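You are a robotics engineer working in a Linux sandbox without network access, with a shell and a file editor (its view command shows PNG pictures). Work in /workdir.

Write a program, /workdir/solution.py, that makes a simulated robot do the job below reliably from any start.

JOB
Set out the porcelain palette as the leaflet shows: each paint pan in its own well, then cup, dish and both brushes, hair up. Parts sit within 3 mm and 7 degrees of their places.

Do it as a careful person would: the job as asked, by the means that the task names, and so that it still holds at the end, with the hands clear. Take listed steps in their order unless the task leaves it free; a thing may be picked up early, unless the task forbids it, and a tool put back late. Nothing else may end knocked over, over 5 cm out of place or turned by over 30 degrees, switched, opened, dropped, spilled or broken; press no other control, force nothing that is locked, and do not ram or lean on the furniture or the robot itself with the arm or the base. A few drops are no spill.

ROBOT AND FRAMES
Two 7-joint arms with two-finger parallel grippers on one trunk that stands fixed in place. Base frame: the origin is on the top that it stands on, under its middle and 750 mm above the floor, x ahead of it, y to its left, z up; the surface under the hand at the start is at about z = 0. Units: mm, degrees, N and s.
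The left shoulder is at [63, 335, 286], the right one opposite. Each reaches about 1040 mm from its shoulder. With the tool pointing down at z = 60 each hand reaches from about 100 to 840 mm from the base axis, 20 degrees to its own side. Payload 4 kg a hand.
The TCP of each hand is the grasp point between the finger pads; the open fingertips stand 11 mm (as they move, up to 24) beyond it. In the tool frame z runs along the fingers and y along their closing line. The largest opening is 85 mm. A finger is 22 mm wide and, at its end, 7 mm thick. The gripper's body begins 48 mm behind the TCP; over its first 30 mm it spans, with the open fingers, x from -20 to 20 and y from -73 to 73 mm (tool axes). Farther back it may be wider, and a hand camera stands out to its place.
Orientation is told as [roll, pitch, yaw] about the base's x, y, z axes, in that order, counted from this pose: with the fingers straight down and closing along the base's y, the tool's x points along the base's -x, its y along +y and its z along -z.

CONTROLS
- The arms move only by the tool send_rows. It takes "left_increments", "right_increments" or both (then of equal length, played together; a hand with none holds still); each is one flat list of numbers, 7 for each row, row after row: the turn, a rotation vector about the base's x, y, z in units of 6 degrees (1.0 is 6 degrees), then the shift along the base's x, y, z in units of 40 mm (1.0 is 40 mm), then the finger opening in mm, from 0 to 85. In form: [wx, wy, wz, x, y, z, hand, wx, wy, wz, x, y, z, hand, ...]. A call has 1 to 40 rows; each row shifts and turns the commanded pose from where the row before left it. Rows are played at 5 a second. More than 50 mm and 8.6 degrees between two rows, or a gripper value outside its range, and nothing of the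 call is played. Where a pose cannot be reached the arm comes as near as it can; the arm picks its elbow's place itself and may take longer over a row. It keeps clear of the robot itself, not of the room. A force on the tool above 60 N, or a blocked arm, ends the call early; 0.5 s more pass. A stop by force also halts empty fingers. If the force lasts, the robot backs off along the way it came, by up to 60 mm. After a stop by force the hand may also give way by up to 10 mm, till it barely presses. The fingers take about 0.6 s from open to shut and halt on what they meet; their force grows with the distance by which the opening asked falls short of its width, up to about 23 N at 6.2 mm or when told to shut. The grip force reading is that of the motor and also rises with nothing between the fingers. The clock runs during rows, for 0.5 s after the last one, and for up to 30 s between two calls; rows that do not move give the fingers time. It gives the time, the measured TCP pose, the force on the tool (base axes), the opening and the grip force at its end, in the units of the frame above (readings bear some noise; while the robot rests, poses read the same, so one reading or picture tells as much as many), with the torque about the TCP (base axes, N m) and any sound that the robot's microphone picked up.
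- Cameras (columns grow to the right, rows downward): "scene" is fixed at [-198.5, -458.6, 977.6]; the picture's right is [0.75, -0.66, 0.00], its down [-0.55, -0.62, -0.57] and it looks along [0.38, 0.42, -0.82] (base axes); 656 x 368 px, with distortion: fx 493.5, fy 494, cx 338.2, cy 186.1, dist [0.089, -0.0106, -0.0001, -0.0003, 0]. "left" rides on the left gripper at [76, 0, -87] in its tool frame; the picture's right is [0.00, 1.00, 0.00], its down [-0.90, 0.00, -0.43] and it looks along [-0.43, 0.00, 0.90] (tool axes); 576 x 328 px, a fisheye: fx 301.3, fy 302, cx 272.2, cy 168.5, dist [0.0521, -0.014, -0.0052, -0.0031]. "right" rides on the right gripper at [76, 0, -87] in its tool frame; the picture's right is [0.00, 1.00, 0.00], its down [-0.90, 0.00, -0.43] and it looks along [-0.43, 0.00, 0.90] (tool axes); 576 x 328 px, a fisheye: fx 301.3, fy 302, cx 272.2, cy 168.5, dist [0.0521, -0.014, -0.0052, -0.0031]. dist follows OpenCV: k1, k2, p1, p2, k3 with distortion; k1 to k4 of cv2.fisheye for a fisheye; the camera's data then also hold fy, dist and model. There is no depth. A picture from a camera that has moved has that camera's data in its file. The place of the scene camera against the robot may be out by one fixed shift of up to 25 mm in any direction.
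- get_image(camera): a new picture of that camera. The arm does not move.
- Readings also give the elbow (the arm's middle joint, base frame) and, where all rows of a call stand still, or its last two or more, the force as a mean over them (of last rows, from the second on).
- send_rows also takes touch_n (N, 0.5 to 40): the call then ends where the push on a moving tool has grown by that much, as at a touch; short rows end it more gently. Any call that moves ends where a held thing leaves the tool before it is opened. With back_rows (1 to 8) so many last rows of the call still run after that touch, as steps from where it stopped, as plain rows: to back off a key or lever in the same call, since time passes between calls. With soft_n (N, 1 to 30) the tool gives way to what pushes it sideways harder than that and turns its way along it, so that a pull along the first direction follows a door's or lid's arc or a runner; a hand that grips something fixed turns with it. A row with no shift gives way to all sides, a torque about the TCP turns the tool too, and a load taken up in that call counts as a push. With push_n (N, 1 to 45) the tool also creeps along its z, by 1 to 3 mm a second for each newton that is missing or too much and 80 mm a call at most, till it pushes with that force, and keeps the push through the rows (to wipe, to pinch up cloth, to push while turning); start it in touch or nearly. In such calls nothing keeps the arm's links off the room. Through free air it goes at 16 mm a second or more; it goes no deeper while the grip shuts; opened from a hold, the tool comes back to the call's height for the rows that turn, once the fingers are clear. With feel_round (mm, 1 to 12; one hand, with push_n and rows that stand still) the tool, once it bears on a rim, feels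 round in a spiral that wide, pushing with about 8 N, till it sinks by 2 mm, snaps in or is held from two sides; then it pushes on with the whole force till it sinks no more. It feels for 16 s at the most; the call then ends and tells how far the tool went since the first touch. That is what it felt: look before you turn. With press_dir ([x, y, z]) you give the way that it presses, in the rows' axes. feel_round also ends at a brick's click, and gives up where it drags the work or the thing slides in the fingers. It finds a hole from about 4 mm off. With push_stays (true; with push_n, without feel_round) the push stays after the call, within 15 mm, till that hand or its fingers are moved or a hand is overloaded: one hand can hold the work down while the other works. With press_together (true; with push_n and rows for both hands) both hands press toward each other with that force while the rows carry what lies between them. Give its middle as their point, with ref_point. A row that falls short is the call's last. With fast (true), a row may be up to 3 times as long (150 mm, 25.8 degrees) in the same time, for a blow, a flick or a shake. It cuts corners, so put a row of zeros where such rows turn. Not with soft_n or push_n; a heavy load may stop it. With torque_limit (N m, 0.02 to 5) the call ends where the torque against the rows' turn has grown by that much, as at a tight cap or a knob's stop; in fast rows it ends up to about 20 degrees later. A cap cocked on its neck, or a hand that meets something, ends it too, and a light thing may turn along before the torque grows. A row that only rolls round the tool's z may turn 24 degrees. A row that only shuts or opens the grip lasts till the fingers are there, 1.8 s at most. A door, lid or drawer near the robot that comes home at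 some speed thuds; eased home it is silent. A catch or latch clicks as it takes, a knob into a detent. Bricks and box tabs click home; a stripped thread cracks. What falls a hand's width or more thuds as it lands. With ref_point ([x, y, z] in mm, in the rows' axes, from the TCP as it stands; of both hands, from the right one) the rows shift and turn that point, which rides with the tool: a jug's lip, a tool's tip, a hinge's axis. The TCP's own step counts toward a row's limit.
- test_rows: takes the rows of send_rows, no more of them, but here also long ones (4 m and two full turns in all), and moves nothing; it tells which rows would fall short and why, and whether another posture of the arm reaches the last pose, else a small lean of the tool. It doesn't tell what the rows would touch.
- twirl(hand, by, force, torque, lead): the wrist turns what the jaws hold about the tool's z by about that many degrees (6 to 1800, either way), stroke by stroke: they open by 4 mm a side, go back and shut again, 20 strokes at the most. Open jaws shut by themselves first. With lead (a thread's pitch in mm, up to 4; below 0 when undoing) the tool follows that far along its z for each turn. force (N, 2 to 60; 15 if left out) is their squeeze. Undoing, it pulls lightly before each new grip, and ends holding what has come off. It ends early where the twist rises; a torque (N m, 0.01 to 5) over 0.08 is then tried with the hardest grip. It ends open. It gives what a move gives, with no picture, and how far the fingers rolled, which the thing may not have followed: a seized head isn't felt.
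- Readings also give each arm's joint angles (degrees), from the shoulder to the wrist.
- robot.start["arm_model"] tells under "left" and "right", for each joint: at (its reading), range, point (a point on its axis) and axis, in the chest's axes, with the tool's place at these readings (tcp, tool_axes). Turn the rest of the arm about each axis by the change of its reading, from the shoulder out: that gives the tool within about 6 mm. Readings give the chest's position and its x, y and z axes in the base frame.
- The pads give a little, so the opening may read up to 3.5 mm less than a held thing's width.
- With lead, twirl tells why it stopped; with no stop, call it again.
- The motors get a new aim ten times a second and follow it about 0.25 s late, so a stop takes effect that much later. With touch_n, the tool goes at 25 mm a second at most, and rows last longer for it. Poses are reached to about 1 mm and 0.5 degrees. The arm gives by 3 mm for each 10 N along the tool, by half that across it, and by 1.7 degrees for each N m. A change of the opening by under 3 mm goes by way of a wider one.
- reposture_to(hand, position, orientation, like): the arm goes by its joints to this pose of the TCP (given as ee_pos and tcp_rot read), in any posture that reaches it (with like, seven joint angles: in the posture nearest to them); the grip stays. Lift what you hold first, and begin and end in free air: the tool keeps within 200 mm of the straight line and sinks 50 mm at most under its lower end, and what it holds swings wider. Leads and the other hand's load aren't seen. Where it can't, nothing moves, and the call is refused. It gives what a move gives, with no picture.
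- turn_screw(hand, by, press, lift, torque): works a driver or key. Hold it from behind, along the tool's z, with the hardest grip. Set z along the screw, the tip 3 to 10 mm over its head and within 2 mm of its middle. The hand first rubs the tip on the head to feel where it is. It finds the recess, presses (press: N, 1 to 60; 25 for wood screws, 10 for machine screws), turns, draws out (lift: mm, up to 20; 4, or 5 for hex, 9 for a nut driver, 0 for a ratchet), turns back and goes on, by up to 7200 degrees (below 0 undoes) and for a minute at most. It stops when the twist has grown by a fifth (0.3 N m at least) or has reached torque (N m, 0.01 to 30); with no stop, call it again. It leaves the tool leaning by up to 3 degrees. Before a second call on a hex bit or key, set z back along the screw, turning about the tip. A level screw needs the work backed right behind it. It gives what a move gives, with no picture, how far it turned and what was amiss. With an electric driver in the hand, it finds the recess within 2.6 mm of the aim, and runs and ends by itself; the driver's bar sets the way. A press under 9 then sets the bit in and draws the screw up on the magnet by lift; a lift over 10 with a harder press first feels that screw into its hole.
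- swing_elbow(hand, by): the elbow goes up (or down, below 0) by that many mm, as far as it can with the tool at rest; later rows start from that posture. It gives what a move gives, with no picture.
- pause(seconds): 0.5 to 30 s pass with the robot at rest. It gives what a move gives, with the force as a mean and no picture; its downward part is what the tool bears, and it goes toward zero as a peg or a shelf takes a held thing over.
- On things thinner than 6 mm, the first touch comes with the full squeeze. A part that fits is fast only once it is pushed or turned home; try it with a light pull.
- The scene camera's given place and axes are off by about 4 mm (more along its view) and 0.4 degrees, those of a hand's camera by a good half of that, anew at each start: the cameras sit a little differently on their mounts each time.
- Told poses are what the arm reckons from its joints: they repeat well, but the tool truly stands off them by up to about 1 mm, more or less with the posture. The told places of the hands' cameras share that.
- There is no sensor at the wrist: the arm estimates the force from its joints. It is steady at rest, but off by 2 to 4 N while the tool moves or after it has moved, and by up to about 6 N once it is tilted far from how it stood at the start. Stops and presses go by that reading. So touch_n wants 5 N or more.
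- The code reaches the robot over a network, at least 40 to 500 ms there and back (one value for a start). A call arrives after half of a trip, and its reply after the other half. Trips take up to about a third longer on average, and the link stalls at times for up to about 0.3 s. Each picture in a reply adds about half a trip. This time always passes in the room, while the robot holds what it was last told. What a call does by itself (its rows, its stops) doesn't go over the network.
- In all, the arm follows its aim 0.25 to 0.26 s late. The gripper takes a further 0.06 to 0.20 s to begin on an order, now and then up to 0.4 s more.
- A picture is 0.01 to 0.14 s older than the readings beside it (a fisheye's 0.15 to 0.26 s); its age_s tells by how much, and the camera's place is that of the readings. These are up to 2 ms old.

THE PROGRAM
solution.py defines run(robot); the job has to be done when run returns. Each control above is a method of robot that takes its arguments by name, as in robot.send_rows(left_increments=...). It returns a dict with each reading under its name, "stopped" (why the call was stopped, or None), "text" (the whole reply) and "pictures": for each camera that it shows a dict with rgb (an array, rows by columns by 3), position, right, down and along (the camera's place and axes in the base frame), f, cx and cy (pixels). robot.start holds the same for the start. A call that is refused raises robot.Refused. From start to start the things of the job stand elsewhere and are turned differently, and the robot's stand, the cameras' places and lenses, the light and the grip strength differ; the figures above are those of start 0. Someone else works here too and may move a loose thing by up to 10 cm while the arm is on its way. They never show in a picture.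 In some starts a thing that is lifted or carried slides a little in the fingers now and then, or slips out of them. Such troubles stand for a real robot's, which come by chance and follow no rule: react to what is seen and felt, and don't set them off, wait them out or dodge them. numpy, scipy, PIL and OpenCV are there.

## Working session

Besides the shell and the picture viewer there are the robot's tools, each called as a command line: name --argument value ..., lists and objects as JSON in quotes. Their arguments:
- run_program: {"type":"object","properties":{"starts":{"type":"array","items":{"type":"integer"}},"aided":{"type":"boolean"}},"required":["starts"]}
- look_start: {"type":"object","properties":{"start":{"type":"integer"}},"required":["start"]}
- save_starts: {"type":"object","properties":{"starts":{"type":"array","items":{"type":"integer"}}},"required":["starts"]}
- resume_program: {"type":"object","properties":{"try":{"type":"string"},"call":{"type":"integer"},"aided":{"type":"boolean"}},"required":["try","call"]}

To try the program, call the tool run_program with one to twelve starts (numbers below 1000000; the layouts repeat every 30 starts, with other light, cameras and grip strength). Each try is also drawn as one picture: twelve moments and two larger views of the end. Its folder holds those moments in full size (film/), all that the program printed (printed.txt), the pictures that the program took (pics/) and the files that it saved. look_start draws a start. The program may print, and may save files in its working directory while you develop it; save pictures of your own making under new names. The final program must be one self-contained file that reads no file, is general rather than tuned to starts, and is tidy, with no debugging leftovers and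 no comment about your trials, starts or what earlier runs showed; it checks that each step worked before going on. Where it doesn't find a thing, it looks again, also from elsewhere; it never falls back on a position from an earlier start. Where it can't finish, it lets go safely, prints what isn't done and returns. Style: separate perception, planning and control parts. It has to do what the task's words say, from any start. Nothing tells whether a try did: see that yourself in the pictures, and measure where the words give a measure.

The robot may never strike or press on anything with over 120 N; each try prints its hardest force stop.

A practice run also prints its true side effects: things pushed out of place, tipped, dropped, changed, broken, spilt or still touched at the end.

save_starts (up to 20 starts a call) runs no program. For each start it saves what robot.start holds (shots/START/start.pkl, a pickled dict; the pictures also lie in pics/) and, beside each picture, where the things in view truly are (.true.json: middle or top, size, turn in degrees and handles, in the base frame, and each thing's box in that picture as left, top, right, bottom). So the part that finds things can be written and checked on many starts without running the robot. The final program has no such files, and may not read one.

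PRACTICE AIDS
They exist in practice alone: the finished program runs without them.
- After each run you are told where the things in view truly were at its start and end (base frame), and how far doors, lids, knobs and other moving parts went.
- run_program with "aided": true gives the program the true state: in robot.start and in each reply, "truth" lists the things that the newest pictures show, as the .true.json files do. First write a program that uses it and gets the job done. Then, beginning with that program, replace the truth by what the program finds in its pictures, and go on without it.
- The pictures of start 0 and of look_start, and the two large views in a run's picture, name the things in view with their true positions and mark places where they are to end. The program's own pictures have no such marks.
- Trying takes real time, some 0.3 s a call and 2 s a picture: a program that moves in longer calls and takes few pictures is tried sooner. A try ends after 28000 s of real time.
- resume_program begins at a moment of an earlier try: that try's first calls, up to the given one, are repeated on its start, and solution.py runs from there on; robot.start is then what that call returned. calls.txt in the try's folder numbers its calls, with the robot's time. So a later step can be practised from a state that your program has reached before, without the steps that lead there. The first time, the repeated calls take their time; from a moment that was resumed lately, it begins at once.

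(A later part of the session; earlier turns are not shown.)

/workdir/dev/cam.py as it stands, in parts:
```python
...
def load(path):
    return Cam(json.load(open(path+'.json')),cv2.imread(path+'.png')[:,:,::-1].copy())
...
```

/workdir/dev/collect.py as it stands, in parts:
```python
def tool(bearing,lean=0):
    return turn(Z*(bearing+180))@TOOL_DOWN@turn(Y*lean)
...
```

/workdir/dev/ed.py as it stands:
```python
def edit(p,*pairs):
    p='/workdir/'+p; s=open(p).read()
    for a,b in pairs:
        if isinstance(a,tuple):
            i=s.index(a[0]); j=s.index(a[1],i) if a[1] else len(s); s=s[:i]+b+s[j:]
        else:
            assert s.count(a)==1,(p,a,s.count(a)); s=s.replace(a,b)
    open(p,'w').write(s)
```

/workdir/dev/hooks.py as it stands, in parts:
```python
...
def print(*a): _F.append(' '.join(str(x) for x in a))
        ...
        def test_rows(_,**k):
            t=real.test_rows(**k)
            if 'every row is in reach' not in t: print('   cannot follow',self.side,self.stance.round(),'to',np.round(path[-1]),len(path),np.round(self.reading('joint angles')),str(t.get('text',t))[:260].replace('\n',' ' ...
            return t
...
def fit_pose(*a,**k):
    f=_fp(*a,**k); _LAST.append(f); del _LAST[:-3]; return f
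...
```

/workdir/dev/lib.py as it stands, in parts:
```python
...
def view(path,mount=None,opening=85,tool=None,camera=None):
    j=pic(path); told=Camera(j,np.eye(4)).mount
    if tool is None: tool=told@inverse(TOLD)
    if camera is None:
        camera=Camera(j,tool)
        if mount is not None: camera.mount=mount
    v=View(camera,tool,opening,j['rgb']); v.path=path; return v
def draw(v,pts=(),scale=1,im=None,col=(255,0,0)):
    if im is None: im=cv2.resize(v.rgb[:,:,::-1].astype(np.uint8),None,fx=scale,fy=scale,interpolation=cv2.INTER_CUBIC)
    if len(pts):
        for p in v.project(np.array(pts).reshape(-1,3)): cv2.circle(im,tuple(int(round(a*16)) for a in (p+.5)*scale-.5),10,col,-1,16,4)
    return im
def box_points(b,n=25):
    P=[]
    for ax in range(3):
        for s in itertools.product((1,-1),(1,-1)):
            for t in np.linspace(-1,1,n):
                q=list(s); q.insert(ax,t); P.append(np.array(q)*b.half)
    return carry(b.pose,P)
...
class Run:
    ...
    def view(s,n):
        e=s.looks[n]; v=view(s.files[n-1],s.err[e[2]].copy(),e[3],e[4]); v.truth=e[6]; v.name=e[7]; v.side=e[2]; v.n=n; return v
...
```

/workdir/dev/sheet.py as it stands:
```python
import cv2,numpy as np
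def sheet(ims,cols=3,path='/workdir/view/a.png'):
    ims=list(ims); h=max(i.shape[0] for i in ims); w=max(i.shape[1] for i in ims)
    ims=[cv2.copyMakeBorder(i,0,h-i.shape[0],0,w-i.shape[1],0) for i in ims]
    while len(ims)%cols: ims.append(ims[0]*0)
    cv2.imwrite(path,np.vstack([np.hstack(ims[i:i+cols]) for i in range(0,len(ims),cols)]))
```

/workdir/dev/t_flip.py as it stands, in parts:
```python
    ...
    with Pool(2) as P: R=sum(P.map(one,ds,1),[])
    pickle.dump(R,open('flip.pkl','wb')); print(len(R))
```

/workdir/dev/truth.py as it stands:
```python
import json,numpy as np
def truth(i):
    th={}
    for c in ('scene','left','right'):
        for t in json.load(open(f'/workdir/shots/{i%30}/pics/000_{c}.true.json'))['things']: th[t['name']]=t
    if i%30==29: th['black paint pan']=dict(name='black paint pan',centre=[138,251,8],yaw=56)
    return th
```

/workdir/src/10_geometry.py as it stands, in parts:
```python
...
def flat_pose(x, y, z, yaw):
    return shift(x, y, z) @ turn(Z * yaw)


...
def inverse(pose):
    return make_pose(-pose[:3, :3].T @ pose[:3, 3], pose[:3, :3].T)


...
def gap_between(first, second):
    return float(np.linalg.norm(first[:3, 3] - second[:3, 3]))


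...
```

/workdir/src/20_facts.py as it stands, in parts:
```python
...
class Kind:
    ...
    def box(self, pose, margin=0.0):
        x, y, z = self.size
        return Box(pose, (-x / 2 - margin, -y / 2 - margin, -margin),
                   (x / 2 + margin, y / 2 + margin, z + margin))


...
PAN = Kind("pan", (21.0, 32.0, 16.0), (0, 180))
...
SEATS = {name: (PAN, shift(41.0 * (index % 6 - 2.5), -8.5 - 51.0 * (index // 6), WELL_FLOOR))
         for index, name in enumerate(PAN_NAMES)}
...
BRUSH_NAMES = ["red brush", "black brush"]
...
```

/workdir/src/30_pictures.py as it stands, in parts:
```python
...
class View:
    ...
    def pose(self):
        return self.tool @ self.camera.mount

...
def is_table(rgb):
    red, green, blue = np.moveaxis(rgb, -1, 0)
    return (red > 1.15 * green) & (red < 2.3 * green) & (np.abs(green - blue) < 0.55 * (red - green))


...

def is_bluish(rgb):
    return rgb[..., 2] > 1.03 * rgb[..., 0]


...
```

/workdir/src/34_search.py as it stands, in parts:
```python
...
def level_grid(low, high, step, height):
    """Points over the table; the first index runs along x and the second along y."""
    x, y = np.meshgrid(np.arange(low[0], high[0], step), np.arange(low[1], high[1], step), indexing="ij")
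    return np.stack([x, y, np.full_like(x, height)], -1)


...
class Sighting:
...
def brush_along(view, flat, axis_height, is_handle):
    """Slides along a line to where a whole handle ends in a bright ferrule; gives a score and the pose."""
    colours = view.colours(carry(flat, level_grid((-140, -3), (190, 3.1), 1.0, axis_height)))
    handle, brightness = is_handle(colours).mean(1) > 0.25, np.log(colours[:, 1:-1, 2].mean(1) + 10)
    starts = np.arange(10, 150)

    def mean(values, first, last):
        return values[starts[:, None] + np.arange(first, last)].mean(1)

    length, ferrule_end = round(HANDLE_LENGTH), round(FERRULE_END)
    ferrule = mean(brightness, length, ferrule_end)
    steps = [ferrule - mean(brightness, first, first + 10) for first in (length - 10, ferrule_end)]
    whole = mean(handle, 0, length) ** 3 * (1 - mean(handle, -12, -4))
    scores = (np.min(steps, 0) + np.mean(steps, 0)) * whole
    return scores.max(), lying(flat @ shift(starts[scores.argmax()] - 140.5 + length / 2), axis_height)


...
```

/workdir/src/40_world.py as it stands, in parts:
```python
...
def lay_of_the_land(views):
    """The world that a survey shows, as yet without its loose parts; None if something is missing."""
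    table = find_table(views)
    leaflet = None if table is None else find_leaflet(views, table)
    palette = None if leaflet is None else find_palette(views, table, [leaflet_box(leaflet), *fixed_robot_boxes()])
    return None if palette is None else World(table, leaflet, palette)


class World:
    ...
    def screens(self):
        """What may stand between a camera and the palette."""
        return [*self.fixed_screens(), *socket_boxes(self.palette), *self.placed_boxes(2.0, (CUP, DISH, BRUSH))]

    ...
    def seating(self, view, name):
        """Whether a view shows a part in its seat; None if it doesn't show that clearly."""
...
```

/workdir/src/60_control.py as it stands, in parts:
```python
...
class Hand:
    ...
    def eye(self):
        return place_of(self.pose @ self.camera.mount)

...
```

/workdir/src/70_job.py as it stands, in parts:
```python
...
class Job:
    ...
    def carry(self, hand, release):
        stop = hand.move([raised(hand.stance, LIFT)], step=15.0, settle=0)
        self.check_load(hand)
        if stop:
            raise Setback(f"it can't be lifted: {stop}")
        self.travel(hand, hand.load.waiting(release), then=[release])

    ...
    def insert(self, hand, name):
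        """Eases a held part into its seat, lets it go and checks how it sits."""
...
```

View /workdir/view/a.png

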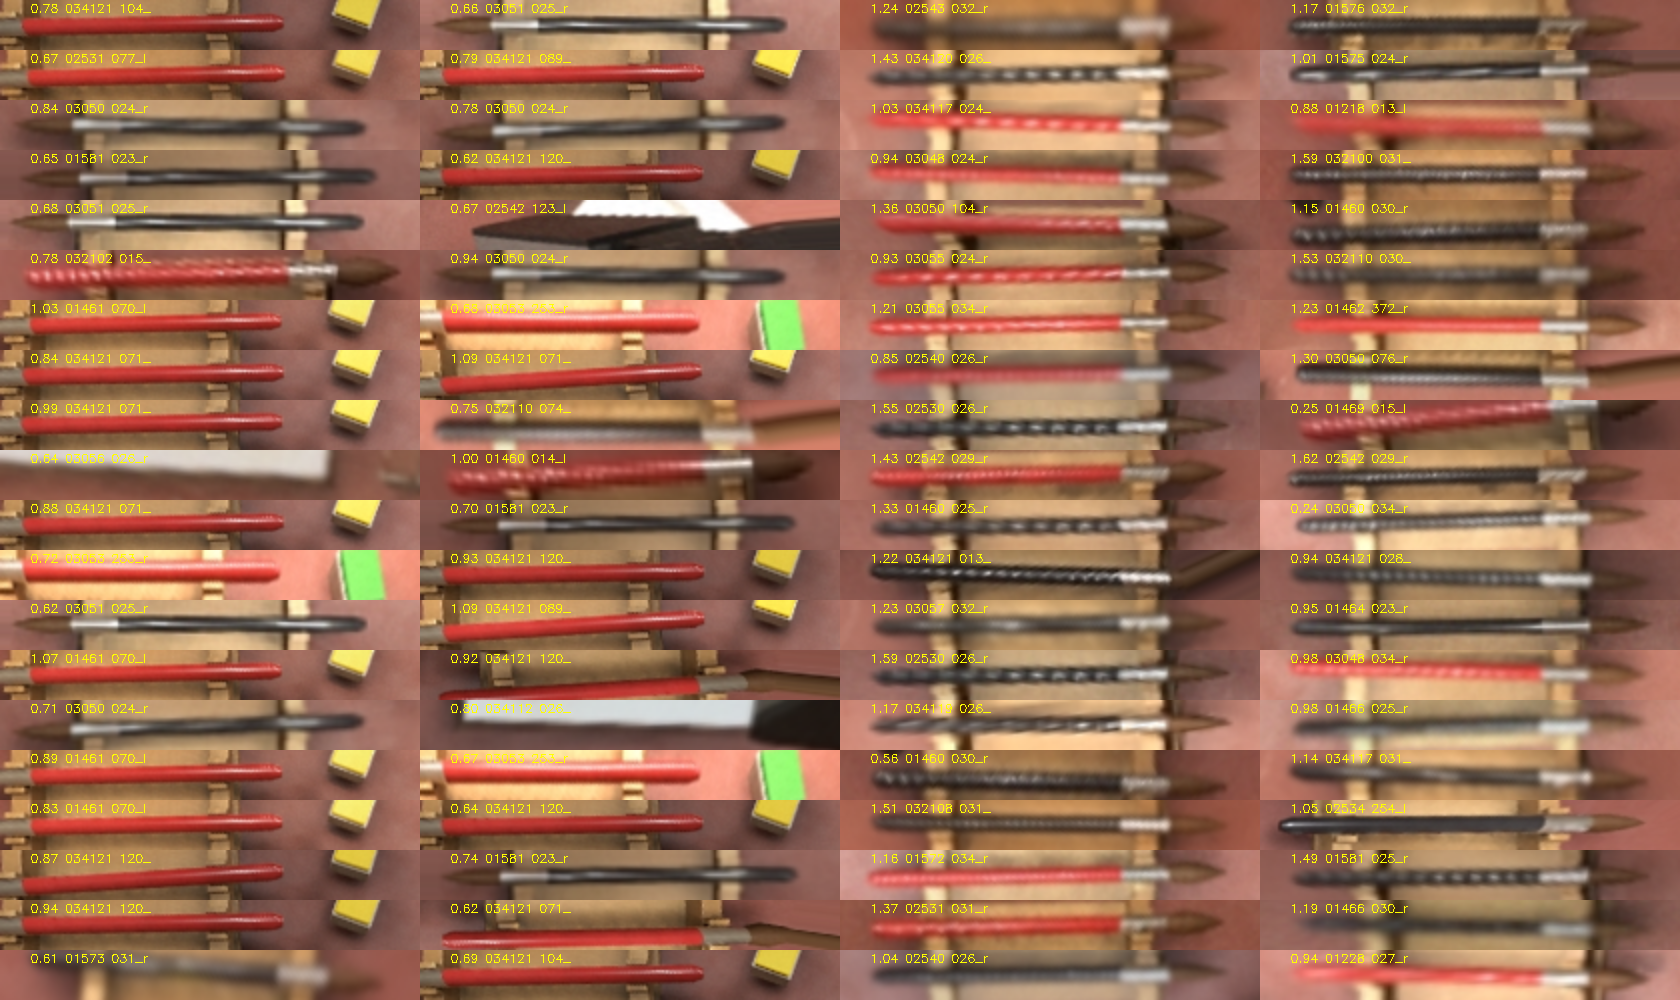

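```bash
cd /workdir/dev && cat > tmp.py <<'EOF'
from lib import *
from collections import Counter, defaultdict
R=pickle.load(open('flip.pkl','rb'))
for r in R:
    s=r['strip'].astype(float); c=s[:,10:15]
    fer=c[15+127:15+146]; hair=c[15+150:15+160]; han=c[15+2:15+122]
    r['ftab']=is_table(fer).mean(); f=fer.reshape(-1,3).mean(0); h=hair.reshape(-1,3).mean(0)
    r['frg']=f[0]/f[1]; r['gstep']=np.log((f[1]+10)/(h[1]+10)); 
    side=np.concatenate([s[15+127:15+146,3:6],s[15+127:15+146,19:22]],1)
    r['lat']=np.median(np.log(fer[...,2].mean(1)+10)-np.log(side[...,2].mean(1)+10))
    r['hbg']=h[2]/h[1]; r['hrg']=h[0]/h[1]
    r['behind']=np.log((c[2:11,:,2].mean()+10)/(han[...,2].mean()+10))
G=[r for r in R if r['ok'] and r['whole'] and r['score']>0.6]; B=[r for r in R if not r['ok'] and r['score']>0.6 and r['whole']]
for k in ('ftab','frg','gstep','lat','hbg','hrg'):
    print(k,np.percentile([r[k] for r in G],[0,0.5,2,10,50,90,98,99.5,100]))
    for nm in BRUSH_NAMES: print('   bad',nm,np.sort([r[k] for r in B if r['name']==nm]).round(2))
by=defaultdict(list)
for r in R: by[r['f'],r['name']].append(r)
def ev(fn):
    c=Counter(); bad=[]
    for k,l in by.items():
        b=max(l,key=fn)
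        if fn(b)>0.6 and b['whole']: c[b['ok']]+=1; bad+=[] if b['ok'] else [k[0].split('runs/')[1].replace('_start',':').replace('/pics/',' ')[:-4]+k[1][0]]
    print(c,bad)
ev(lambda r:r['score'])
ev(lambda r:r['score']*(r['lat']>0.1))
ev(lambda r:r['score']*(r['frg']<1.35))
ev(lambda r:r['score']*(r['gstep']>0.2))
EOF
python3 tmp.py
```

```text
ftab [0.   0.   0.   0.   0.01 0.09 0.19 0.41 0.65]
   bad red brush [0.05 0.13 0.14 0.2  0.99 1.   1.   1.   1.   1.   1.   1.   1.   1.   1.   1.   1.   1.   1.   1.   1.   1.   1.   1.   1.   1.   1.   1.   1.   1.   1.   1.   1.  ]
   bad black brush [0.   0.   0.   0.   0.   0.   0.01 0.02 0.03 0.03 0.03 0.05 0.07 0.08 0.09 0.09 0.12 0.2  0.21 0.25 0.26 0.32]
frg [0.96 0.98 1.02 1.05 1.1  1.17 1.25 1.31 1.41]
   bad red brush [1.05 1.09 1.24 1.32 1.44 1.44 1.44 1.44 1.45 1.45 1.45 1.46 1.46 1.46 1.47 1.47 1.47 1.48 1.48 1.48 1.48 1.48 1.5  1.5  1.5  1.5  1.53 1.54 1.54 1.55 1.55 1.55 1.56]
   bad black brush [1.01 1.01 1.04 1.04 1.04 1.05 1.05 1.05 1.06 1.06 1.07 1.07 1.07 1.07 1.07 1.11 1.13 1.13 1.28 1.35 1.36 1.4 ]
gstep [0.28 0.33 0.36 0.47 0.65 0.81 0.91 0.98 1.1 ]
   bad red brush [-0.09 -0.07 -0.07  0.28  0.29  0.3   0.32  0.34  0.36  0.36  0.37  0.38  0.38  0.39  0.39  0.41  0.41  0.42  0.42  0.43  0.44  0.45  0.47  0.49  0.49  0.5   0.51  0.53  0.55  0.6   0.63  0.66  0.72]
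   bad black brush [0.38 0.4  0.41 0.44 0.44 0.45 0.5  0.5  0.51 0.51 0.53 0.56 0.57 0.6  0.6  0.6  0.61 0.61 0.61 0.68 0.93 1.19]
lat [-0.43 -0.22 -0.05  0.16  0.38  0.64  0.78  0.85  1.03]
   bad red brush [-0.17  0.02  0.02  0.02  0.04  0.04  0.04  0.04  0.04  0.04  0.04  0.04  0.05  0.05  0.05  0.06  0.06  0.06  0.06  0.06  0.06  0.06  0.06  0.06  0.06  0.06  0.06  0.06  0.07  0.08  0.44  0.63  0.63]
   bad black brush [-0.23 -0.17 -0.1  -0.09 -0.05 -0.02 -0.01  0.    0.01  0.01  0.01  0.02  0.03  0.03  0.05  0.07  0.08  0.1   0.12  0.5   0.52  0.54]
hbg [0.51 0.59 0.63 0.67 0.72 0.78 0.82 0.85 0.9 ]
   bad red brush [0.65 0.66 0.66 0.67 0.73 0.74 0.74 0.75 0.75 0.75 0.76 0.77 0.78 0.78 0.78 0.78 0.78 0.79 0.79 0.79 0.79 0.79 0.79 0.79 0.8  0.8  0.8  0.81 0.81 0.82 0.82 0.83 0.85]
   bad black brush [0.59 0.6  0.67 0.67 0.72 0.77 0.82 0.87 0.87 0.9  0.91 0.95 0.95 0.95 0.95 0.95 0.95 0.95 0.95 0.96 0.96 0.97]
hrg [1.14 1.21 1.28 1.34 1.42 1.52 1.61 1.7  1.8 ]
   bad red brush [0.95 0.97 0.97 1.24 1.31 1.34 1.34 1.35 1.35 1.37 1.37 1.38 1.39 1.39 1.39 1.39 1.39 1.4  1.41 1.41 1.41 1.42 1.43 1.43 1.44 1.44 1.45 1.45 1.45 1.53 1.55 1.6  1.64]
   bad black brush [1.08 1.08 1.11 1.15 1.15 1.15 1.17 1.17 1.17 1.17 1.19 1.21 1.28 1.43 1.48 1.5  1.56 1.59 1.6  1.6  1.64 1.65]
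Counter({True: 638, False: 7}) ['025:31 077_leftr', '025:42 123_leftb', '030:50 024_rightb', '034:121 071_leftr', '034:121 089_leftr', '034:121 104_leftr', '034:121 120_leftr']
Counter({True: 642, False: 1}) ['025:42 123_leftb']
Counter({True: 644, False: 2}) ['025:42 123_leftb', '030:50 024_rightb']
Counter({True: 638, False: 7}) ['025:31 077_leftr', '025:42 123_leftb', '030:50 024_rightb', '034:121 071_leftr', '034:121 089_leftr', '034:121 104_leftr', '034:121 120_leftr']
```

```bash
cd /workdir && python3 - <<'EOF'
import sys; sys.path.insert(0,'dev')
from ed import edit
edit('src/34_search.py',
('''    """Slides along a line to where a whole handle ends in a bright ferrule; gives a score and the pose."""
    colours = view.colours(carry(flat, level_grid((-140, -3), (190, 3.1), 1.0, axis_height)))
    handle, brightness = is_handle(colours).mean(1) > 0.25, np.log(colours[:, 1:-1, 2].mean(1) + 10)
''','''    """Slides along a line to where a handle ends in a bright ferrule and hair; gives a score and the pose."""
    colours = view.colours(carry(flat, level_grid((-140, -3), (190, 3.1), 1.0, axis_height)))
    handle, core = is_handle(colours).mean(1) > 0.25, colours[:, 1:-1].mean(1)
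    brightness = np.log(core[:, 2] + 10)
'''),
('''    scores = (np.min(steps, 0) + np.mean(steps, 0)) * whole
''','''    metal = 1 - mean(is_table(core), length, ferrule_end) ** 3
    hair = mean(is_brownish(core), ferrule_end + 2, ferrule_end + 12) > 0.3
    scores = (np.min(steps, 0) + np.mean(steps, 0)) * whole * metal * hair
'''))
edit('src/30_pictures.py',('''def is_bluish(rgb):''','''def is_brownish(rgb):
    return (rgb[..., 0] > rgb[..., 1]) & (rgb[..., 2] < 0.9 * rgb[..., 1])


def is_bluish(rgb):'''))
EOF
cd dev && cp flip.pkl flip0.pkl && OMP_NUM_THREADS=1 timeout 570 python3 t_flip.py && cat > tmp.py <<'EOF'
from lib import *
from collections import Counter, defaultdict
res=[]
for fn in ('flip0.pkl','flip.pkl'):
    R=pickle.load(open(fn,'rb')); by=defaultdict(list)
    for r in R: by[r['f'],r['name']].append(r)
    out={}
    for k,l in by.items():
        b=max(l,key=lambda r:r['score'])
        if b['score']>0.6 and b['whole']: out[k]=b
    res.append(out); print(Counter(b['ok'] for b in out.values()),[k for k,b in out.items() if not b['ok']])
print('lost',[(k,round(b['score'],2),round(b['dist'])) for k,b in res[0].items() if b['ok'] and k not in res[1]])
print('moved',np.percentile([gap_between(b['pose'],res[1][k]['pose']) for k,b in res[0].items() if b['ok'] and k in res[1]],[50,95,99,100]))
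EOF
python3 tmp.py
```

```text
4685
Counter({True: 638, False: 7}) [('/workdir/runs/025_start31/pics/077_left.png', 'red brush'), ('/workdir/runs/025_start42/pics/123_left.png', 'black brush'), ('/workdir/runs/030_start50/pics/024_right.png', 'black brush'), ('/workdir/runs/034_start121/pics/071_left.png', 'red brush'), ('/workdir/runs/034_start121/pics/089_left.png', 'red brush'), ('/workdir/runs/034_start121/pics/104_left.png', 'red brush'), ('/workdir/runs/034_start121/pics/120_left.png', 'red brush')]
Counter({True: 643, False: 1}) [('/workdir/runs/025_start42/pics/123_left.png', 'black brush')]
lost [(('/workdir/runs/032_start102/pics/027_right.png', 'red brush'), 1.28, 502)]
moved [0.   0.   1.   2.38]
```

```bash
cd /workdir/dev && cat > tmp.py <<'EOF'
from lib import *
for run,n,(x,y,w),first in (('034','116',(332,-38,-94),517),('034','117',(239,22,-24),505)):
    d=f'/workdir/runs/{run}_start{n}/pics/'
    files=[f for f in sorted(glob.glob(d+'*.png'),key=lambda f:int(f.split('/')[-1].split('_')[0])) if 'scene' not in f and '/000_' not in f]
    W=lay_of_the_land([view(f) for f in files[:10]]); W.placed=list(SEATS)
    print(n,' '*10,*[k[:3] for k in SEATS])
    for f in files:
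        if int(f.split('/')[-1].split('_')[0])<first: continue
        v=view(f); W.palette=flat_pose(x,y,0,w)
        fp=fit_pose(v,partial(palette_shape,list(SEATS)),W.palette,(6,6,5,0.6,0.6,2),(16,10,5,3,2),W.screens())
        v.camera.mount=inverse(v.tool)@W.palette@inverse(fp.pose)@v.pose
        print(f.split('/')[-1],*[{True:' + ',False:' NO',None:' . '}[W.seating(v,k)] for k in SEATS])
EOF
python3 tmp.py
```

```text
116            yel ora red pin pur blu tea gre och bro gre bla cup dis red bla
517_right.png  NO  NO  NO  NO  NO  NO  NO  +   NO  NO  NO  .   +   NO  +   + 
520_right.png  +   +   +   +   NO  +   +   +   NO  +   NO  +   +   +   +   + 
523_right.png  NO  +   +   .   +   +   .   .   NO  +   NO  +   +   +   +   + 
526_right.png  .   +   +   +   +   +   NO  +   NO  +   NO  +   +   +   +   + 
529_right.png  .   +   +   +   +   +   .   .   +   +   +   +   +   +   +   + 
533_right.png  +   +   +   +   +   +   +   +   +   +   +   +   +   +   .   . 
536_right.png  .   +   +   +   .   .   +   +   +   +   +   +   .   +   +   . 
539_right.png  +   +   +   +   +   +   +   +   +   +   +   +   +   +   .   . 
542_right.png  +   +   +   +   +   +   +   +   +   +   +   +   +   +   .   . 
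545_right.png  .   .   .   +   +   +   .   +   +   +   +   +   .   .   +   + 
548_right.png  .   +   +   +   +   +   .   .   +   +   +   +   +   +   .   . 
117            yel ora red pin pur blu tea gre och bro gre bla cup dis red bla
505_right.png  NO  NO  .   NO  .   +   NO  .   NO  .   NO  +   NO  +   +   + 
513_right.png  .   +   +   NO  +   +   NO  +   +   +   +   +   +   +   +   + 
520_right.png  +   +   +   .   .   .   +   +   +   +   .   .   +   +   .   . 
523_right.png  +   +   +   +   +   +   +   +   +   .   .   .   +   +   +   . 
528_right.png  +   +   +   +   +   .   +   +   +   +   +   .   +   +   .   . 
534_right.png  +   +   +   +   +   .   +   +   +   +   +   +   +   +   .   . 
539_right.png  .   +   +   +   +   +   +   +   +   +   .   .   +   +   +   . 
544_right.png  +   +   +   +   +   +   +   +   +   +   +   +   +   +   .   . 
549_right.png  +   +   +   +   +   +   .   +   +   +   +   +   .   +   +   . 
552_right.png  .   +   +   +   +   .   .   +   +   +   +   +   +   +   +   + 
555_right.png  .   +   +   +   +   +   +   +   +   +   +   +   +   +   .   . 
561_right.png  +   +   +   .   .   .   +   +   +   +   .   .   +   +   .   . 
566_right.png  .   +   +   +   +   +   +   +   +   +   +   +   .   +   +   . 
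571_right.png  .   +   +   +   .   .   +   +   +   +   +   +   +   +   .   . 
576_right.png  NO  .   +   +   +   +   +   +   +   +   +   +   .   +   +   + 
579_right.png  .   .   +   +   +   +   .   .   .   +   +   +   +   +   +   . 
585_right.png  .   .   .   +   +   +   .   .   +   +   +   +   .   .   +   + 
```

```bash
cd /workdir/dev && cat > tmp.py <<'EOF'
from lib import *
def files(n): return [f for f in sorted(glob.glob(f'/workdir/runs/034_start{n}/pics/*.png'),key=lambda f:int(f.split('/')[-1].split('_')[0])) if 'scene' not in f and '/000_' not in f]
tiles=[]
for n,(x,y,w) in ((112,(506,21,-20)),(114,(374,-252,-65)),(119,(138,251,56))):
    P=flat_pose(x,y,0,w); fs=files(n)
    idx=[i for i,f in enumerate(fs) if i>17 and (v:=view(f)).eye[2]<230 and np.linalg.norm((v.tool[:3,3]-(x,y,0))[:2])<45]
    print(n,[fs[i].split('/')[-1] for i in idx])
    i=idx[0] if n!=119 else idx[0]
    for f in fs[i:i+6]:
        v=view(f); im=draw(v,box_points(PAN.box(P),3),1,col=(0,255,0)); cv2.putText(im,f"{n} {f.split('/')[-1]} {v.tool[:3,3].round()}",(5,18),0,0.6,(0,255,255),2); tiles.append(im)
cv2.imwrite('/workdir/view/a.png',cv2.resize(np.vstack([np.hstack(tiles[i:i+3]) for i in range(0,len(tiles),3)]),None,fx=0.85,fy=0.85,interpolation=cv2.INTER_AREA))
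EOF
python3 tmp.py
```

```text
112 ['096_right.png', '106_right.png', '110_right.png', '113_right.png']
114 ['075_right.png', '085_right.png', '089_right.png', '092_right.png']
119 ['336_right.png', '365_right.png', '371_right.png']
```

View /workdir/view/a.png

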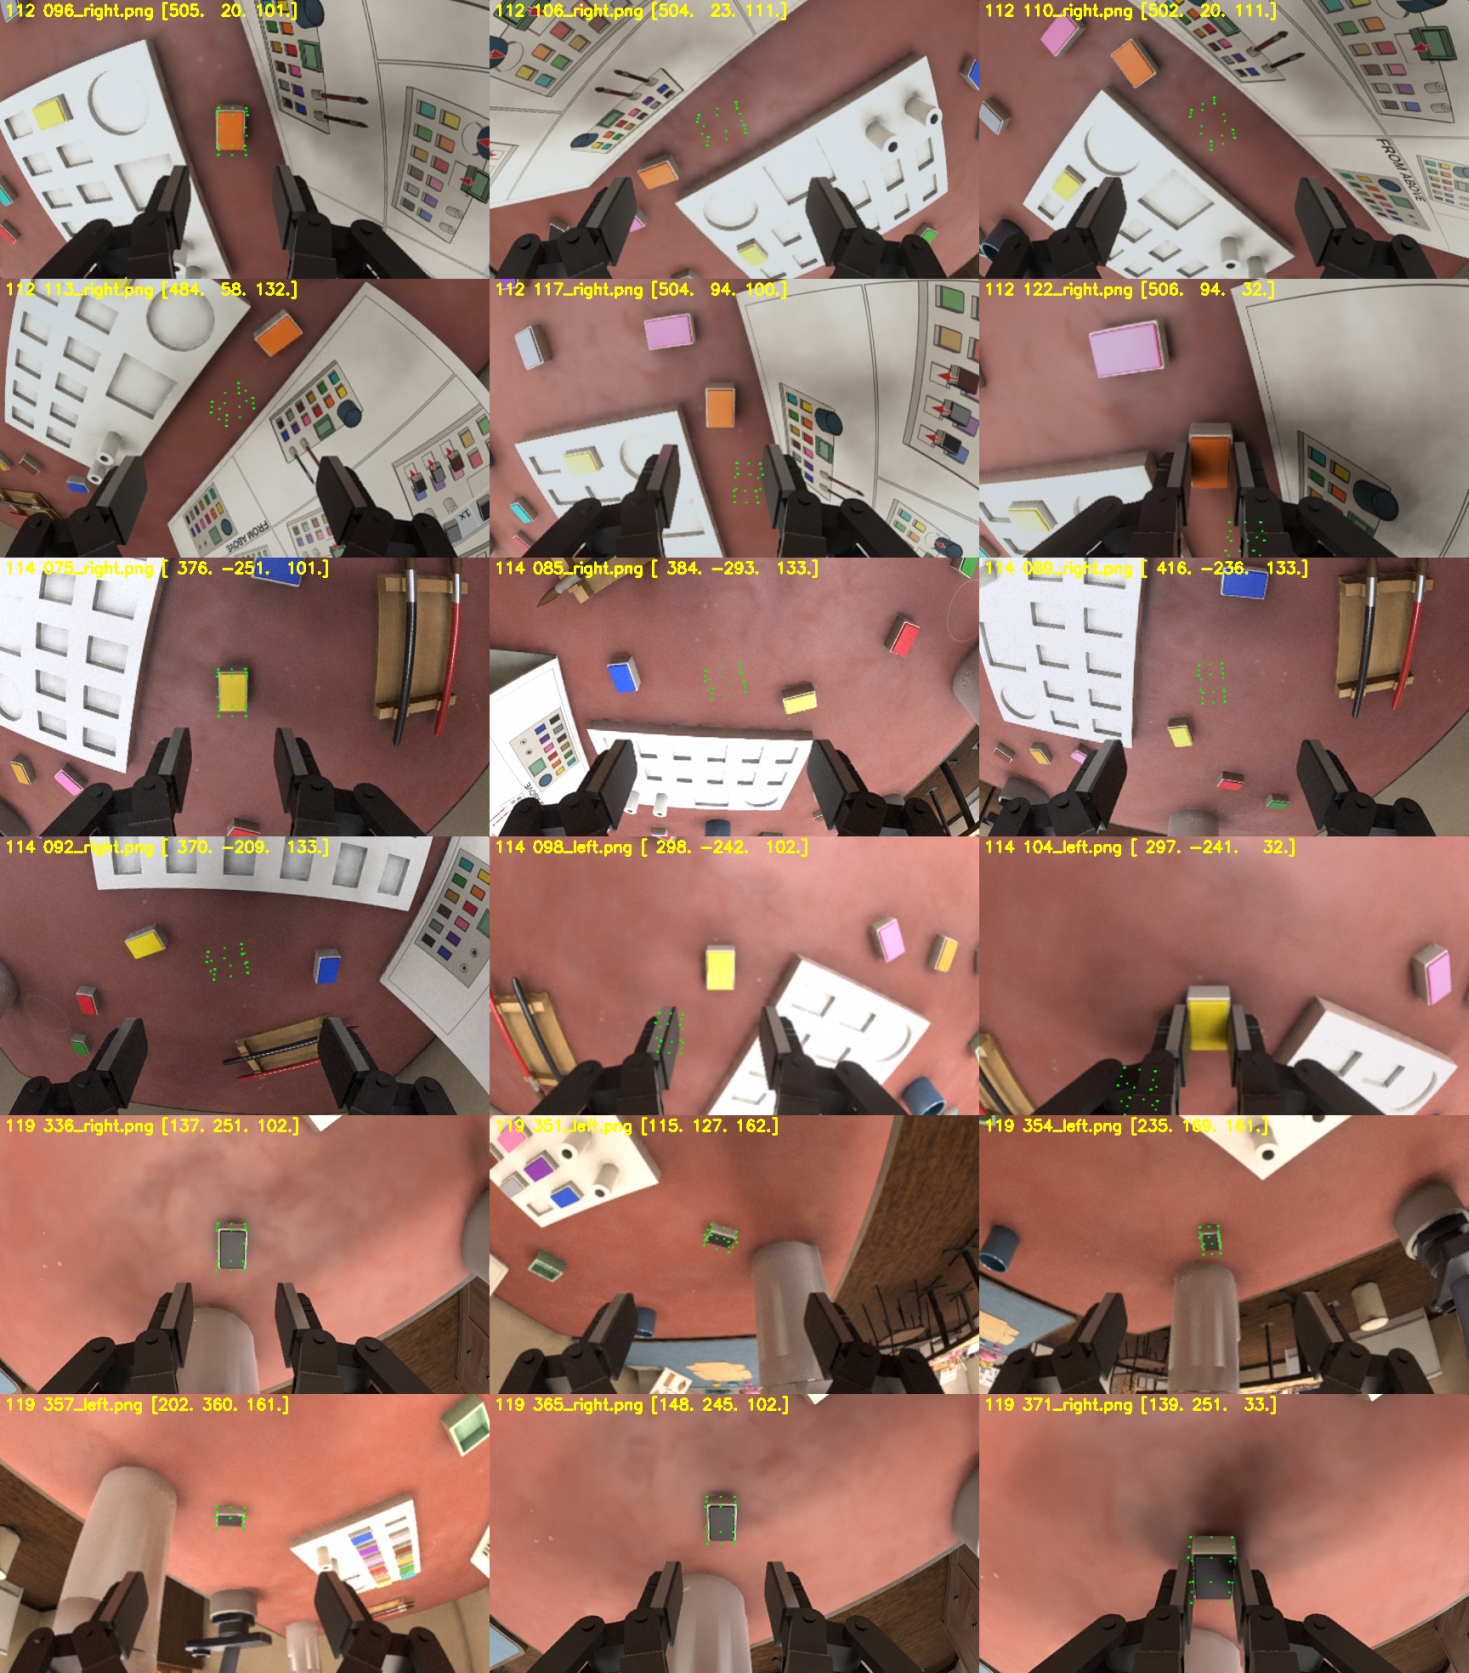

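```bash
cd /workdir && python3 - <<'EOF'
import glob
fs=[f for f in sorted(glob.glob('runs/034_start119/pics/*.png'),key=lambda f:int(f.split('/')[-1].split('_')[0])) if '/000_' not in f]
k=[i for i,f in enumerate(fs) if '336_right' in f][0]
L=open('runs/034_start119/calls.txt').read().splitlines()
g=[i for i,l in enumerate(L) if 'get_image' in l]
print(len(fs),len(g)); print('\n'.join(L[g[k]-6:g[k]+14]))
EOF
cat src/60_control.py
```

```text
112 112
291 455.0 s test_rows
292 455.1 s test_rows
293 455.2 s test_rows
294 459.7 s send_rows
295 459.9 s test_rows
296 465.1 s send_rows
297 465.1 s get_image
298 465.8 s test_rows
299 469.7 s send_rows
300 471.8 s send_rows
301 473.0 s send_rows
302 474.8 s send_rows
303 474.9 s test_rows
304 475.0 s test_rows
305 475.1 s test_rows
306 475.9 s send_rows
307 484.4 s reposture_to
308 485.5 s reposture_to
309 485.6 s test_rows
310 490.4 s send_rows
# ----------------------------------------------------------------------------
# Control
# ----------------------------------------------------------------------------

ROW_SHIFT, ROW_TURN, MOST_ROWS = 40.0, 6.0, 40
HOME_JOINTS = [0, -5, 0, 85, 0, 100, 0]


class Setback(Exception):
    """A step didn't work out; the part at hand has to be looked for and tried anew."""


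class OutOfReach(Setback):
    """The arm can't make a move that was planned."""


class Misgrip(Setback):
    """The fingers didn't find the part as it was seen."""


class Slipped(Setback):
    """A part has left the fingers."""


class Stuck(Setback):
    """No hand can take a part from where it is."""


class Jammed(Setback):
    """A part, held as it is, doesn't go into its seat."""


class Hand:
    """One arm with its gripper and camera. Every move starts from the measured pose."""

    def __init__(self, robot, side):
        self.robot, self.side = robot, side
        self.reply = robot.start
        self.asked_opening = FULL_OPENING
        picture = robot.start["pictures"].get(side) or robot.get_image(camera=side)["pictures"][side]
        self.camera = Camera(picture, self.pose)
        self.load = None

    def reading(self, name):
        return self.reply[f"{self.side}_{name}"]

    @property
    def pose(self):
        axes = Rotation.from_euler("xyz", self.reading("tcp_rot"), degrees=True).as_matrix()
        return make_pose(self.reading("ee_pos"), axes) @ TOOL_DOWN

    @property
    def stance(self):
        return stance_of(self.pose, self.side)

    @property
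    def width(self):
        return float(self.reading("grip_width"))

    @property
    def eye(self):
        return place_of(self.pose @ self.camera.mount)

    def holds(self):
        return self.load is not None and self.width > self.load.width - 4.5

    def balls(self, opening=None):
        """The room that the hand takes up, with what it holds."""
        return hand_balls(max(self.width, opening or 0)) if self.load is None else self.load.balls

    def is_parked(self):
        return np.abs(self.stance - parking_stance(self.side)).max() < 5

    def is_wound_up(self):
        """Whether the arm's own choices have taken it far from the posture that is planned with."""
        upright_elbow = arm_posture(self.side, self.stance[None])[1][0]
        return abs(self.reading("joint angles")[2]) > 55 or np.linalg.norm(upright_elbow - self.reading("elbow")) > 130

    def command(self, control, **arguments):
        try:
            self.reply = control(**arguments)
        except self.robot.Refused as refusal:
            raise OutOfReach(f"the {self.side} arm refused: {refusal}") from None

    def look(self):
        picture = self.robot.get_image(camera=self.side)["pictures"][self.side]
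        return View(self.camera, self.pose, self.width, picture["rgb"])

    def rows(self, poses, opening):
        rows = []
        for start, end in zip([self.pose, *poses], poses):
            rows.append([*turn_between(start, end) / ROW_TURN, *(end - start)[:3, 3] / ROW_SHIFT, opening])
        return rows

    def increments(self, rows):
        return {f"{self.side}_increments": [round(float(value), 5) for row in rows for value in row]}

    def send(self, rows, **options):
        """Plays rows and tells why they were stopped, or None."""
        for first in range(0, len(rows), MOST_ROWS):
            self.command(self.robot.send_rows, **self.increments(rows[first:first + MOST_ROWS]), **options)
            if self.reply["stopped"]:
                break
        return self.reply["stopped"]

    def still(self, count):
        return [[0, 0, 0, 0, 0, 0, self.asked_opening]] * count

    def can_follow(self, path):
        """Asks the robot whether every stance of a path is within reach."""
        path = [self.stance, *path]
        coarse = (in_steps(path, 80 * scale, 20 * scale) for scale in itertools.count(1))
        poses = [tool_pose(step) for step in next(steps for steps in coarse if len(steps) <= MOST_ROWS)]
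        try:
            return "every row is in reach" in self.robot.test_rows(**self.increments(self.rows(poses, 50)))
        except self.robot.Refused:
            return False

    def move(self, path, opening=None, step=36.0, settle=1, **options):
        """Follows a path of stances, easing into its end, and tells why it was stopped, or None."""
        if opening is not None:
            self.asked_opening = opening
        steps = list(in_steps([self.stance, *path], step, 7.5))
        if step > 10:
            steps.insert(-1, 0.25 * [self.stance, *steps][-2] + 0.75 * steps[-1])
        rows = self.rows([tool_pose(stance) for stance in steps], self.asked_opening)
        return self.send(rows + self.still(settle), **options)

    def move_to_touch(self, path, step, force):
        return self.move(path, step=step, touch_n=force) is not None

    def lower_to_touch(self, stance, beyond):
        """Goes down gently, at most so far beyond a stance, and gives the height over it that is left."""
        self.move_to_touch([raised(stance, -beyond)], 2.0, 6)
        return self.stance[2] - stance[2]

    def back_off(self):
        self.move([backed_off(self.stance, distance) for distance in (12, HOVER_DISTANCE)], step=20.0)

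    def set_fingers(self, opening, rows=3):
        self.asked_opening = opening
        self.send(self.still(rows))

    def feel_for_hole(self, radius):
        """Feels round for a hole. If the time for that runs out the arm is left strained, which a touch eases."""
        if not self.send(self.still(2), push_n=8, feel_round=radius, press_dir=[0, 0, -1]):
            self.lower_to_touch(self.stance, 6)

    def unwind(self):
        """Goes by the joints, a little at a time, to the parking stance in the planned posture."""
        position = [float(value) for value in parking_stance(self.side)[:3]]
        joints = np.array(self.reading("joint angles"), float)
        for like in np.linspace(joints, HOME_JOINTS, 2 + int(abs(joints[2]) / 60))[1:]:
            self.command(self.robot.reposture_to, hand=self.side, position=position, orientation=[0, 0, 180],
                         like=[round(float(angle), 1) for angle in like])
```

```bash
cd /workdir && cat > solution.py <<'EOF'
def run(robot):
    print(robot.start["text"])
    for k in range(3):
        r = robot.pause(seconds=0.5)
        print(r["right_ee_pos"], r["right_contact_force"], r["right_joint angles"])
    print(robot.test_rows(right_increments=[0,0,0,0,0,-0.2,45]*4))
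EOF
```

```text
(no output)
```

resume_program --try "034_start119" --call 300

```text
start 119: the program ran to its end; ended at 475 s after 4 calls; force stops 0; side effects: none; picture: runs/035_start119/film.png
truly, at the start (base frame, mm): porcelain palette middle [284.0, 40.0, 23.0], turned 98.0 degrees; yellow paint pan middle [502.0, -424.0, 8.0], turned -31.0 degrees; orange paint pan middle [289.0, 254.0, 8.0], turned -82.0 degrees; red paint pan middle [437.0, -40.0, 8.0], turned -175.0 degrees; pink paint pan middle [601.0, 348.0, 8.0], turned -10.0 degrees; purple paint pan middle [173.0, 451.0, 8.0], turned 113.0 degrees; blue paint pan middle [426.0, -92.0, 8.0], turned -93.0 degrees; teal paint pan middle [56.0, 252.0, 8.0], turned 143.0 degrees; green paint pan middle [153.0, -165.0, 8.0], turned 18.0 degrees; ochre paint pan middle [306.0, -196.0, 8.0], turned 6.0 degrees; brown paint pan middle [542.0, -235.0, 8.0], turned -88.0 degrees; grey paint pan middle [462.0, 95.0, 8.0], turned -24.0 degrees; black paint pan middle [138.0, 251.0, 8.0], turned 56.0 degrees; water cup middle [337.0, 476.0, 25.0], turned 137.0 degrees; mixing dish middle [425.0, 268.0, 10.0], turned 116.0 degrees; red mop brush middle [322.0, -352.0, 20.0], turned -83.0 degrees
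truly, at the end (base frame, mm): porcelain palette middle [284.0, 40.0, 23.0], turned 98.0 degrees; yellow paint pan middle [308.0, -60.0, 17.0], turned -82.0 degrees; orange paint pan middle [302.0, -20.0, 17.0], turned -82.0 degrees; red paint pan middle [295.0, 21.0, 17.0], turned 98.0 degrees; pink paint pan middle [290.0, 62.0, 17.0], turned -81.0 degrees; purple paint pan middle [284.0, 102.0, 17.0], turned 98.0 degrees; blue paint pan middle [277.0, 142.0, 17.0], turned -82.0 degrees; green paint pan middle [352.0, -12.0, 17.0], turned 98.0 degrees; ochre paint pan middle [346.0, 28.0, 17.0], turned 99.0 degrees; brown paint pan middle [340.0, 69.0, 17.0], turned -82.0 degrees; grey paint pan middle [334.0, 110.0, 17.0], turned -82.0 degrees; black paint pan middle [138.0, 251.0, 8.0], turned 56.0 degrees; water cup middle [337.0, 476.0, 25.0], turned 137.0 degrees; mixing dish middle [425.0, 268.0, 10.0], turned 116.0 degrees; red mop brush middle [322.0, -352.0, 20.0], turned -83.0 degrees; black quill brush middle [316.0, -302.0, 20.0], turned -83.0 degrees
time_s: 471.8
left_ee_pos: [339.6, 320.5, 499.5]
left_tcp_rot: [0.0, 0.1, -179.7]
left_contact_force: [-0.2, 0.5, -1.9]
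left_ft_torque: [0.0, 0.01, 0.05]
left_grip_width: 29.9
left_gripper_force: 0.1
left_joint angles: [22.9, -3.1, 19.4, 73.8, 1.1, 109.1, -3.4]
left_elbow: [43.0, 342.9, 705.9]
right_ee_pos: [137.6, 251.0, 62.9]
right_tcp_rot: [0.0, -0.2, 146.2]
right_contact_force: [0.2, 0.1, 0.2]
right_ft_torque: [0.05, 0.0, 0.07]
right_grip_width: 42.9
right_gripper_force: 0.0
right_joint angles: [58.8, 99.3, -122.6, 72.2, 110.7, 117.1, -157.1]
right_elbow: [289.1, 17.9, 222.8]
right hand out of reach, approached as far as the arm can: row 4 (row 4: the arm would meet the robot's body; short by 4.0 mm and 0.0 degrees)
right joints allow a turn about the tool's z of: [10.0, -40.0]
chest position: [0.1, -0.2, 285.7]
chest axes: [[1.0, 0.0, 0.0], [0.0, 1.0, 0.0], [0.0, 0.0, 1.0]]
[137.6, 251.1, 63.3] [0.4, 0.0, -0.2] [58.8, 99.2, -122.6, 72.2, 110.7, 117.1, -157.1]
[137.6, 251.1, 63.2] [0.2, 0.4, -0.1] [58.8, 99.2, -122.6, 72.2, 110.7, 117.1, -157.1]
[137.6, 251.1, 63.2] [0.0, 0.4, 0.2] [58.8, 99.2, -122.6, 72.2, 110.7, 117.1, -157.1]
{'stopped': None, 'text': 'every row is in reach', 'every row is in reach': '', 'pictures': {}}
```

```bash
cd /workdir && cat > solution.py <<'EOF'
def run(robot):
    print(repr(robot.start["stopped"]), [k for k in robot.start])
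    r = robot.swing_elbow(hand="right", by=300)
    print(r["text"])
EOF
```

```text
(no output)
```

resume_program --try "034_start119" --call 300

```text
start 119: the program ran to its end; ended at 473 s after 1 calls; force stops 0; side effects: none; picture: runs/036_start119/film.png
truly, at the start (base frame, mm): porcelain palette middle [284.0, 40.0, 23.0], turned 98.0 degrees; yellow paint pan middle [502.0, -424.0, 8.0], turned -31.0 degrees; orange paint pan middle [289.0, 254.0, 8.0], turned -82.0 degrees; red paint pan middle [437.0, -40.0, 8.0], turned -175.0 degrees; pink paint pan middle [601.0, 348.0, 8.0], turned -10.0 degrees; purple paint pan middle [173.0, 451.0, 8.0], turned 113.0 degrees; blue paint pan middle [426.0, -92.0, 8.0], turned -93.0 degrees; teal paint pan middle [56.0, 252.0, 8.0], turned 143.0 degrees; green paint pan middle [153.0, -165.0, 8.0], turned 18.0 degrees; ochre paint pan middle [306.0, -196.0, 8.0], turned 6.0 degrees; brown paint pan middle [542.0, -235.0, 8.0], turned -88.0 degrees; grey paint pan middle [462.0, 95.0, 8.0], turned -24.0 degrees; black paint pan middle [138.0, 251.0, 8.0], turned 56.0 degrees; water cup middle [337.0, 476.0, 25.0], turned 137.0 degrees; mixing dish middle [425.0, 268.0, 10.0], turned 116.0 degrees; red mop brush middle [322.0, -352.0, 20.0], turned -83.0 degrees
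truly, at the end (base frame, mm): porcelain palette middle [284.0, 40.0, 23.0], turned 98.0 degrees; yellow paint pan middle [308.0, -60.0, 17.0], turned -82.0 degrees; orange paint pan middle [302.0, -20.0, 17.0], turned -82.0 degrees; red paint pan middle [295.0, 21.0, 17.0], turned 98.0 degrees; pink paint pan middle [290.0, 62.0, 17.0], turned -81.0 degrees; purple paint pan middle [284.0, 102.0, 17.0], turned 98.0 degrees; blue paint pan middle [277.0, 142.0, 17.0], turned -82.0 degrees; teal paint pan middle [358.0, -53.0, 17.0], turned -82.0 degrees; green paint pan middle [352.0, -12.0, 17.0], turned 98.0 degrees; ochre paint pan middle [346.0, 28.0, 17.0], turned 99.0 degrees; brown paint pan middle [340.0, 69.0, 17.0], turned -82.0 degrees; grey paint pan middle [334.0, 110.0, 17.0], turned -82.0 degrees; black paint pan middle [138.0, 251.0, 8.0], turned 56.0 degrees; water cup middle [337.0, 476.0, 25.0], turned 137.0 degrees; mixing dish middle [425.0, 268.0, 10.0], turned 116.0 degrees; red mop brush middle [322.0, -352.0, 20.0], turned -83.0 degrees
None ['stopped', 'text', 'time_s', 'left_ee_pos', 'left_tcp_rot', 'left_contact_force', 'left_ft_torque', 'left_grip_width', 'left_gripper_force', 'left_joint angles', 'left_elbow', 'right_ee_pos', 'right_tcp_rot', 'right_contact_force', 'right_ft_torque', 'right_grip_width', 'right_gripper_force', 'right_joint angles', 'right_elbow', 'right hand out of reach, approached as far as the arm can', "right joints allow a turn about the tool's z of", 'chest position', 'chest axes', 'pictures', 'arm_model']
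time_s: 472.7
left_ee_pos: [339.6, 320.5, 499.5]
left_tcp_rot: [0.0, 0.1, -179.7]
left_contact_force: [-0.1, 0.4, -1.9]
left_ft_torque: [0.0, 0.04, 0.03]
left_grip_width: 29.9
left_gripper_force: 0.1
left_joint angles: [22.9, -3.1, 19.4, 73.8, 1.1, 109.1, -3.4]
left_elbow: [43.0, 342.9, 705.9]
right_ee_pos: [137.6, 251.1, 63.3]
right_tcp_rot: [0.0, -0.2, 146.2]
right_contact_force: [0.5, 0.0, -0.2]
right_ft_torque: [0.08, 0.04, -0.01]
right_grip_width: 42.9
right_gripper_force: 0.1
right_joint angles: [58.8, 99.2, -122.6, 72.2, 110.7, 117.1, -157.1]
right_elbow: [289.1, 18.0, 224.0]
right hand out of reach, approached as far as the arm can: row 1
chest position: [0.1, -0.2, 285.7]
chest axes: [[1.0, 0.0, 0.0], [0.0, 1.0, 0.0], [0.0, 0.0, 1.0]]
```

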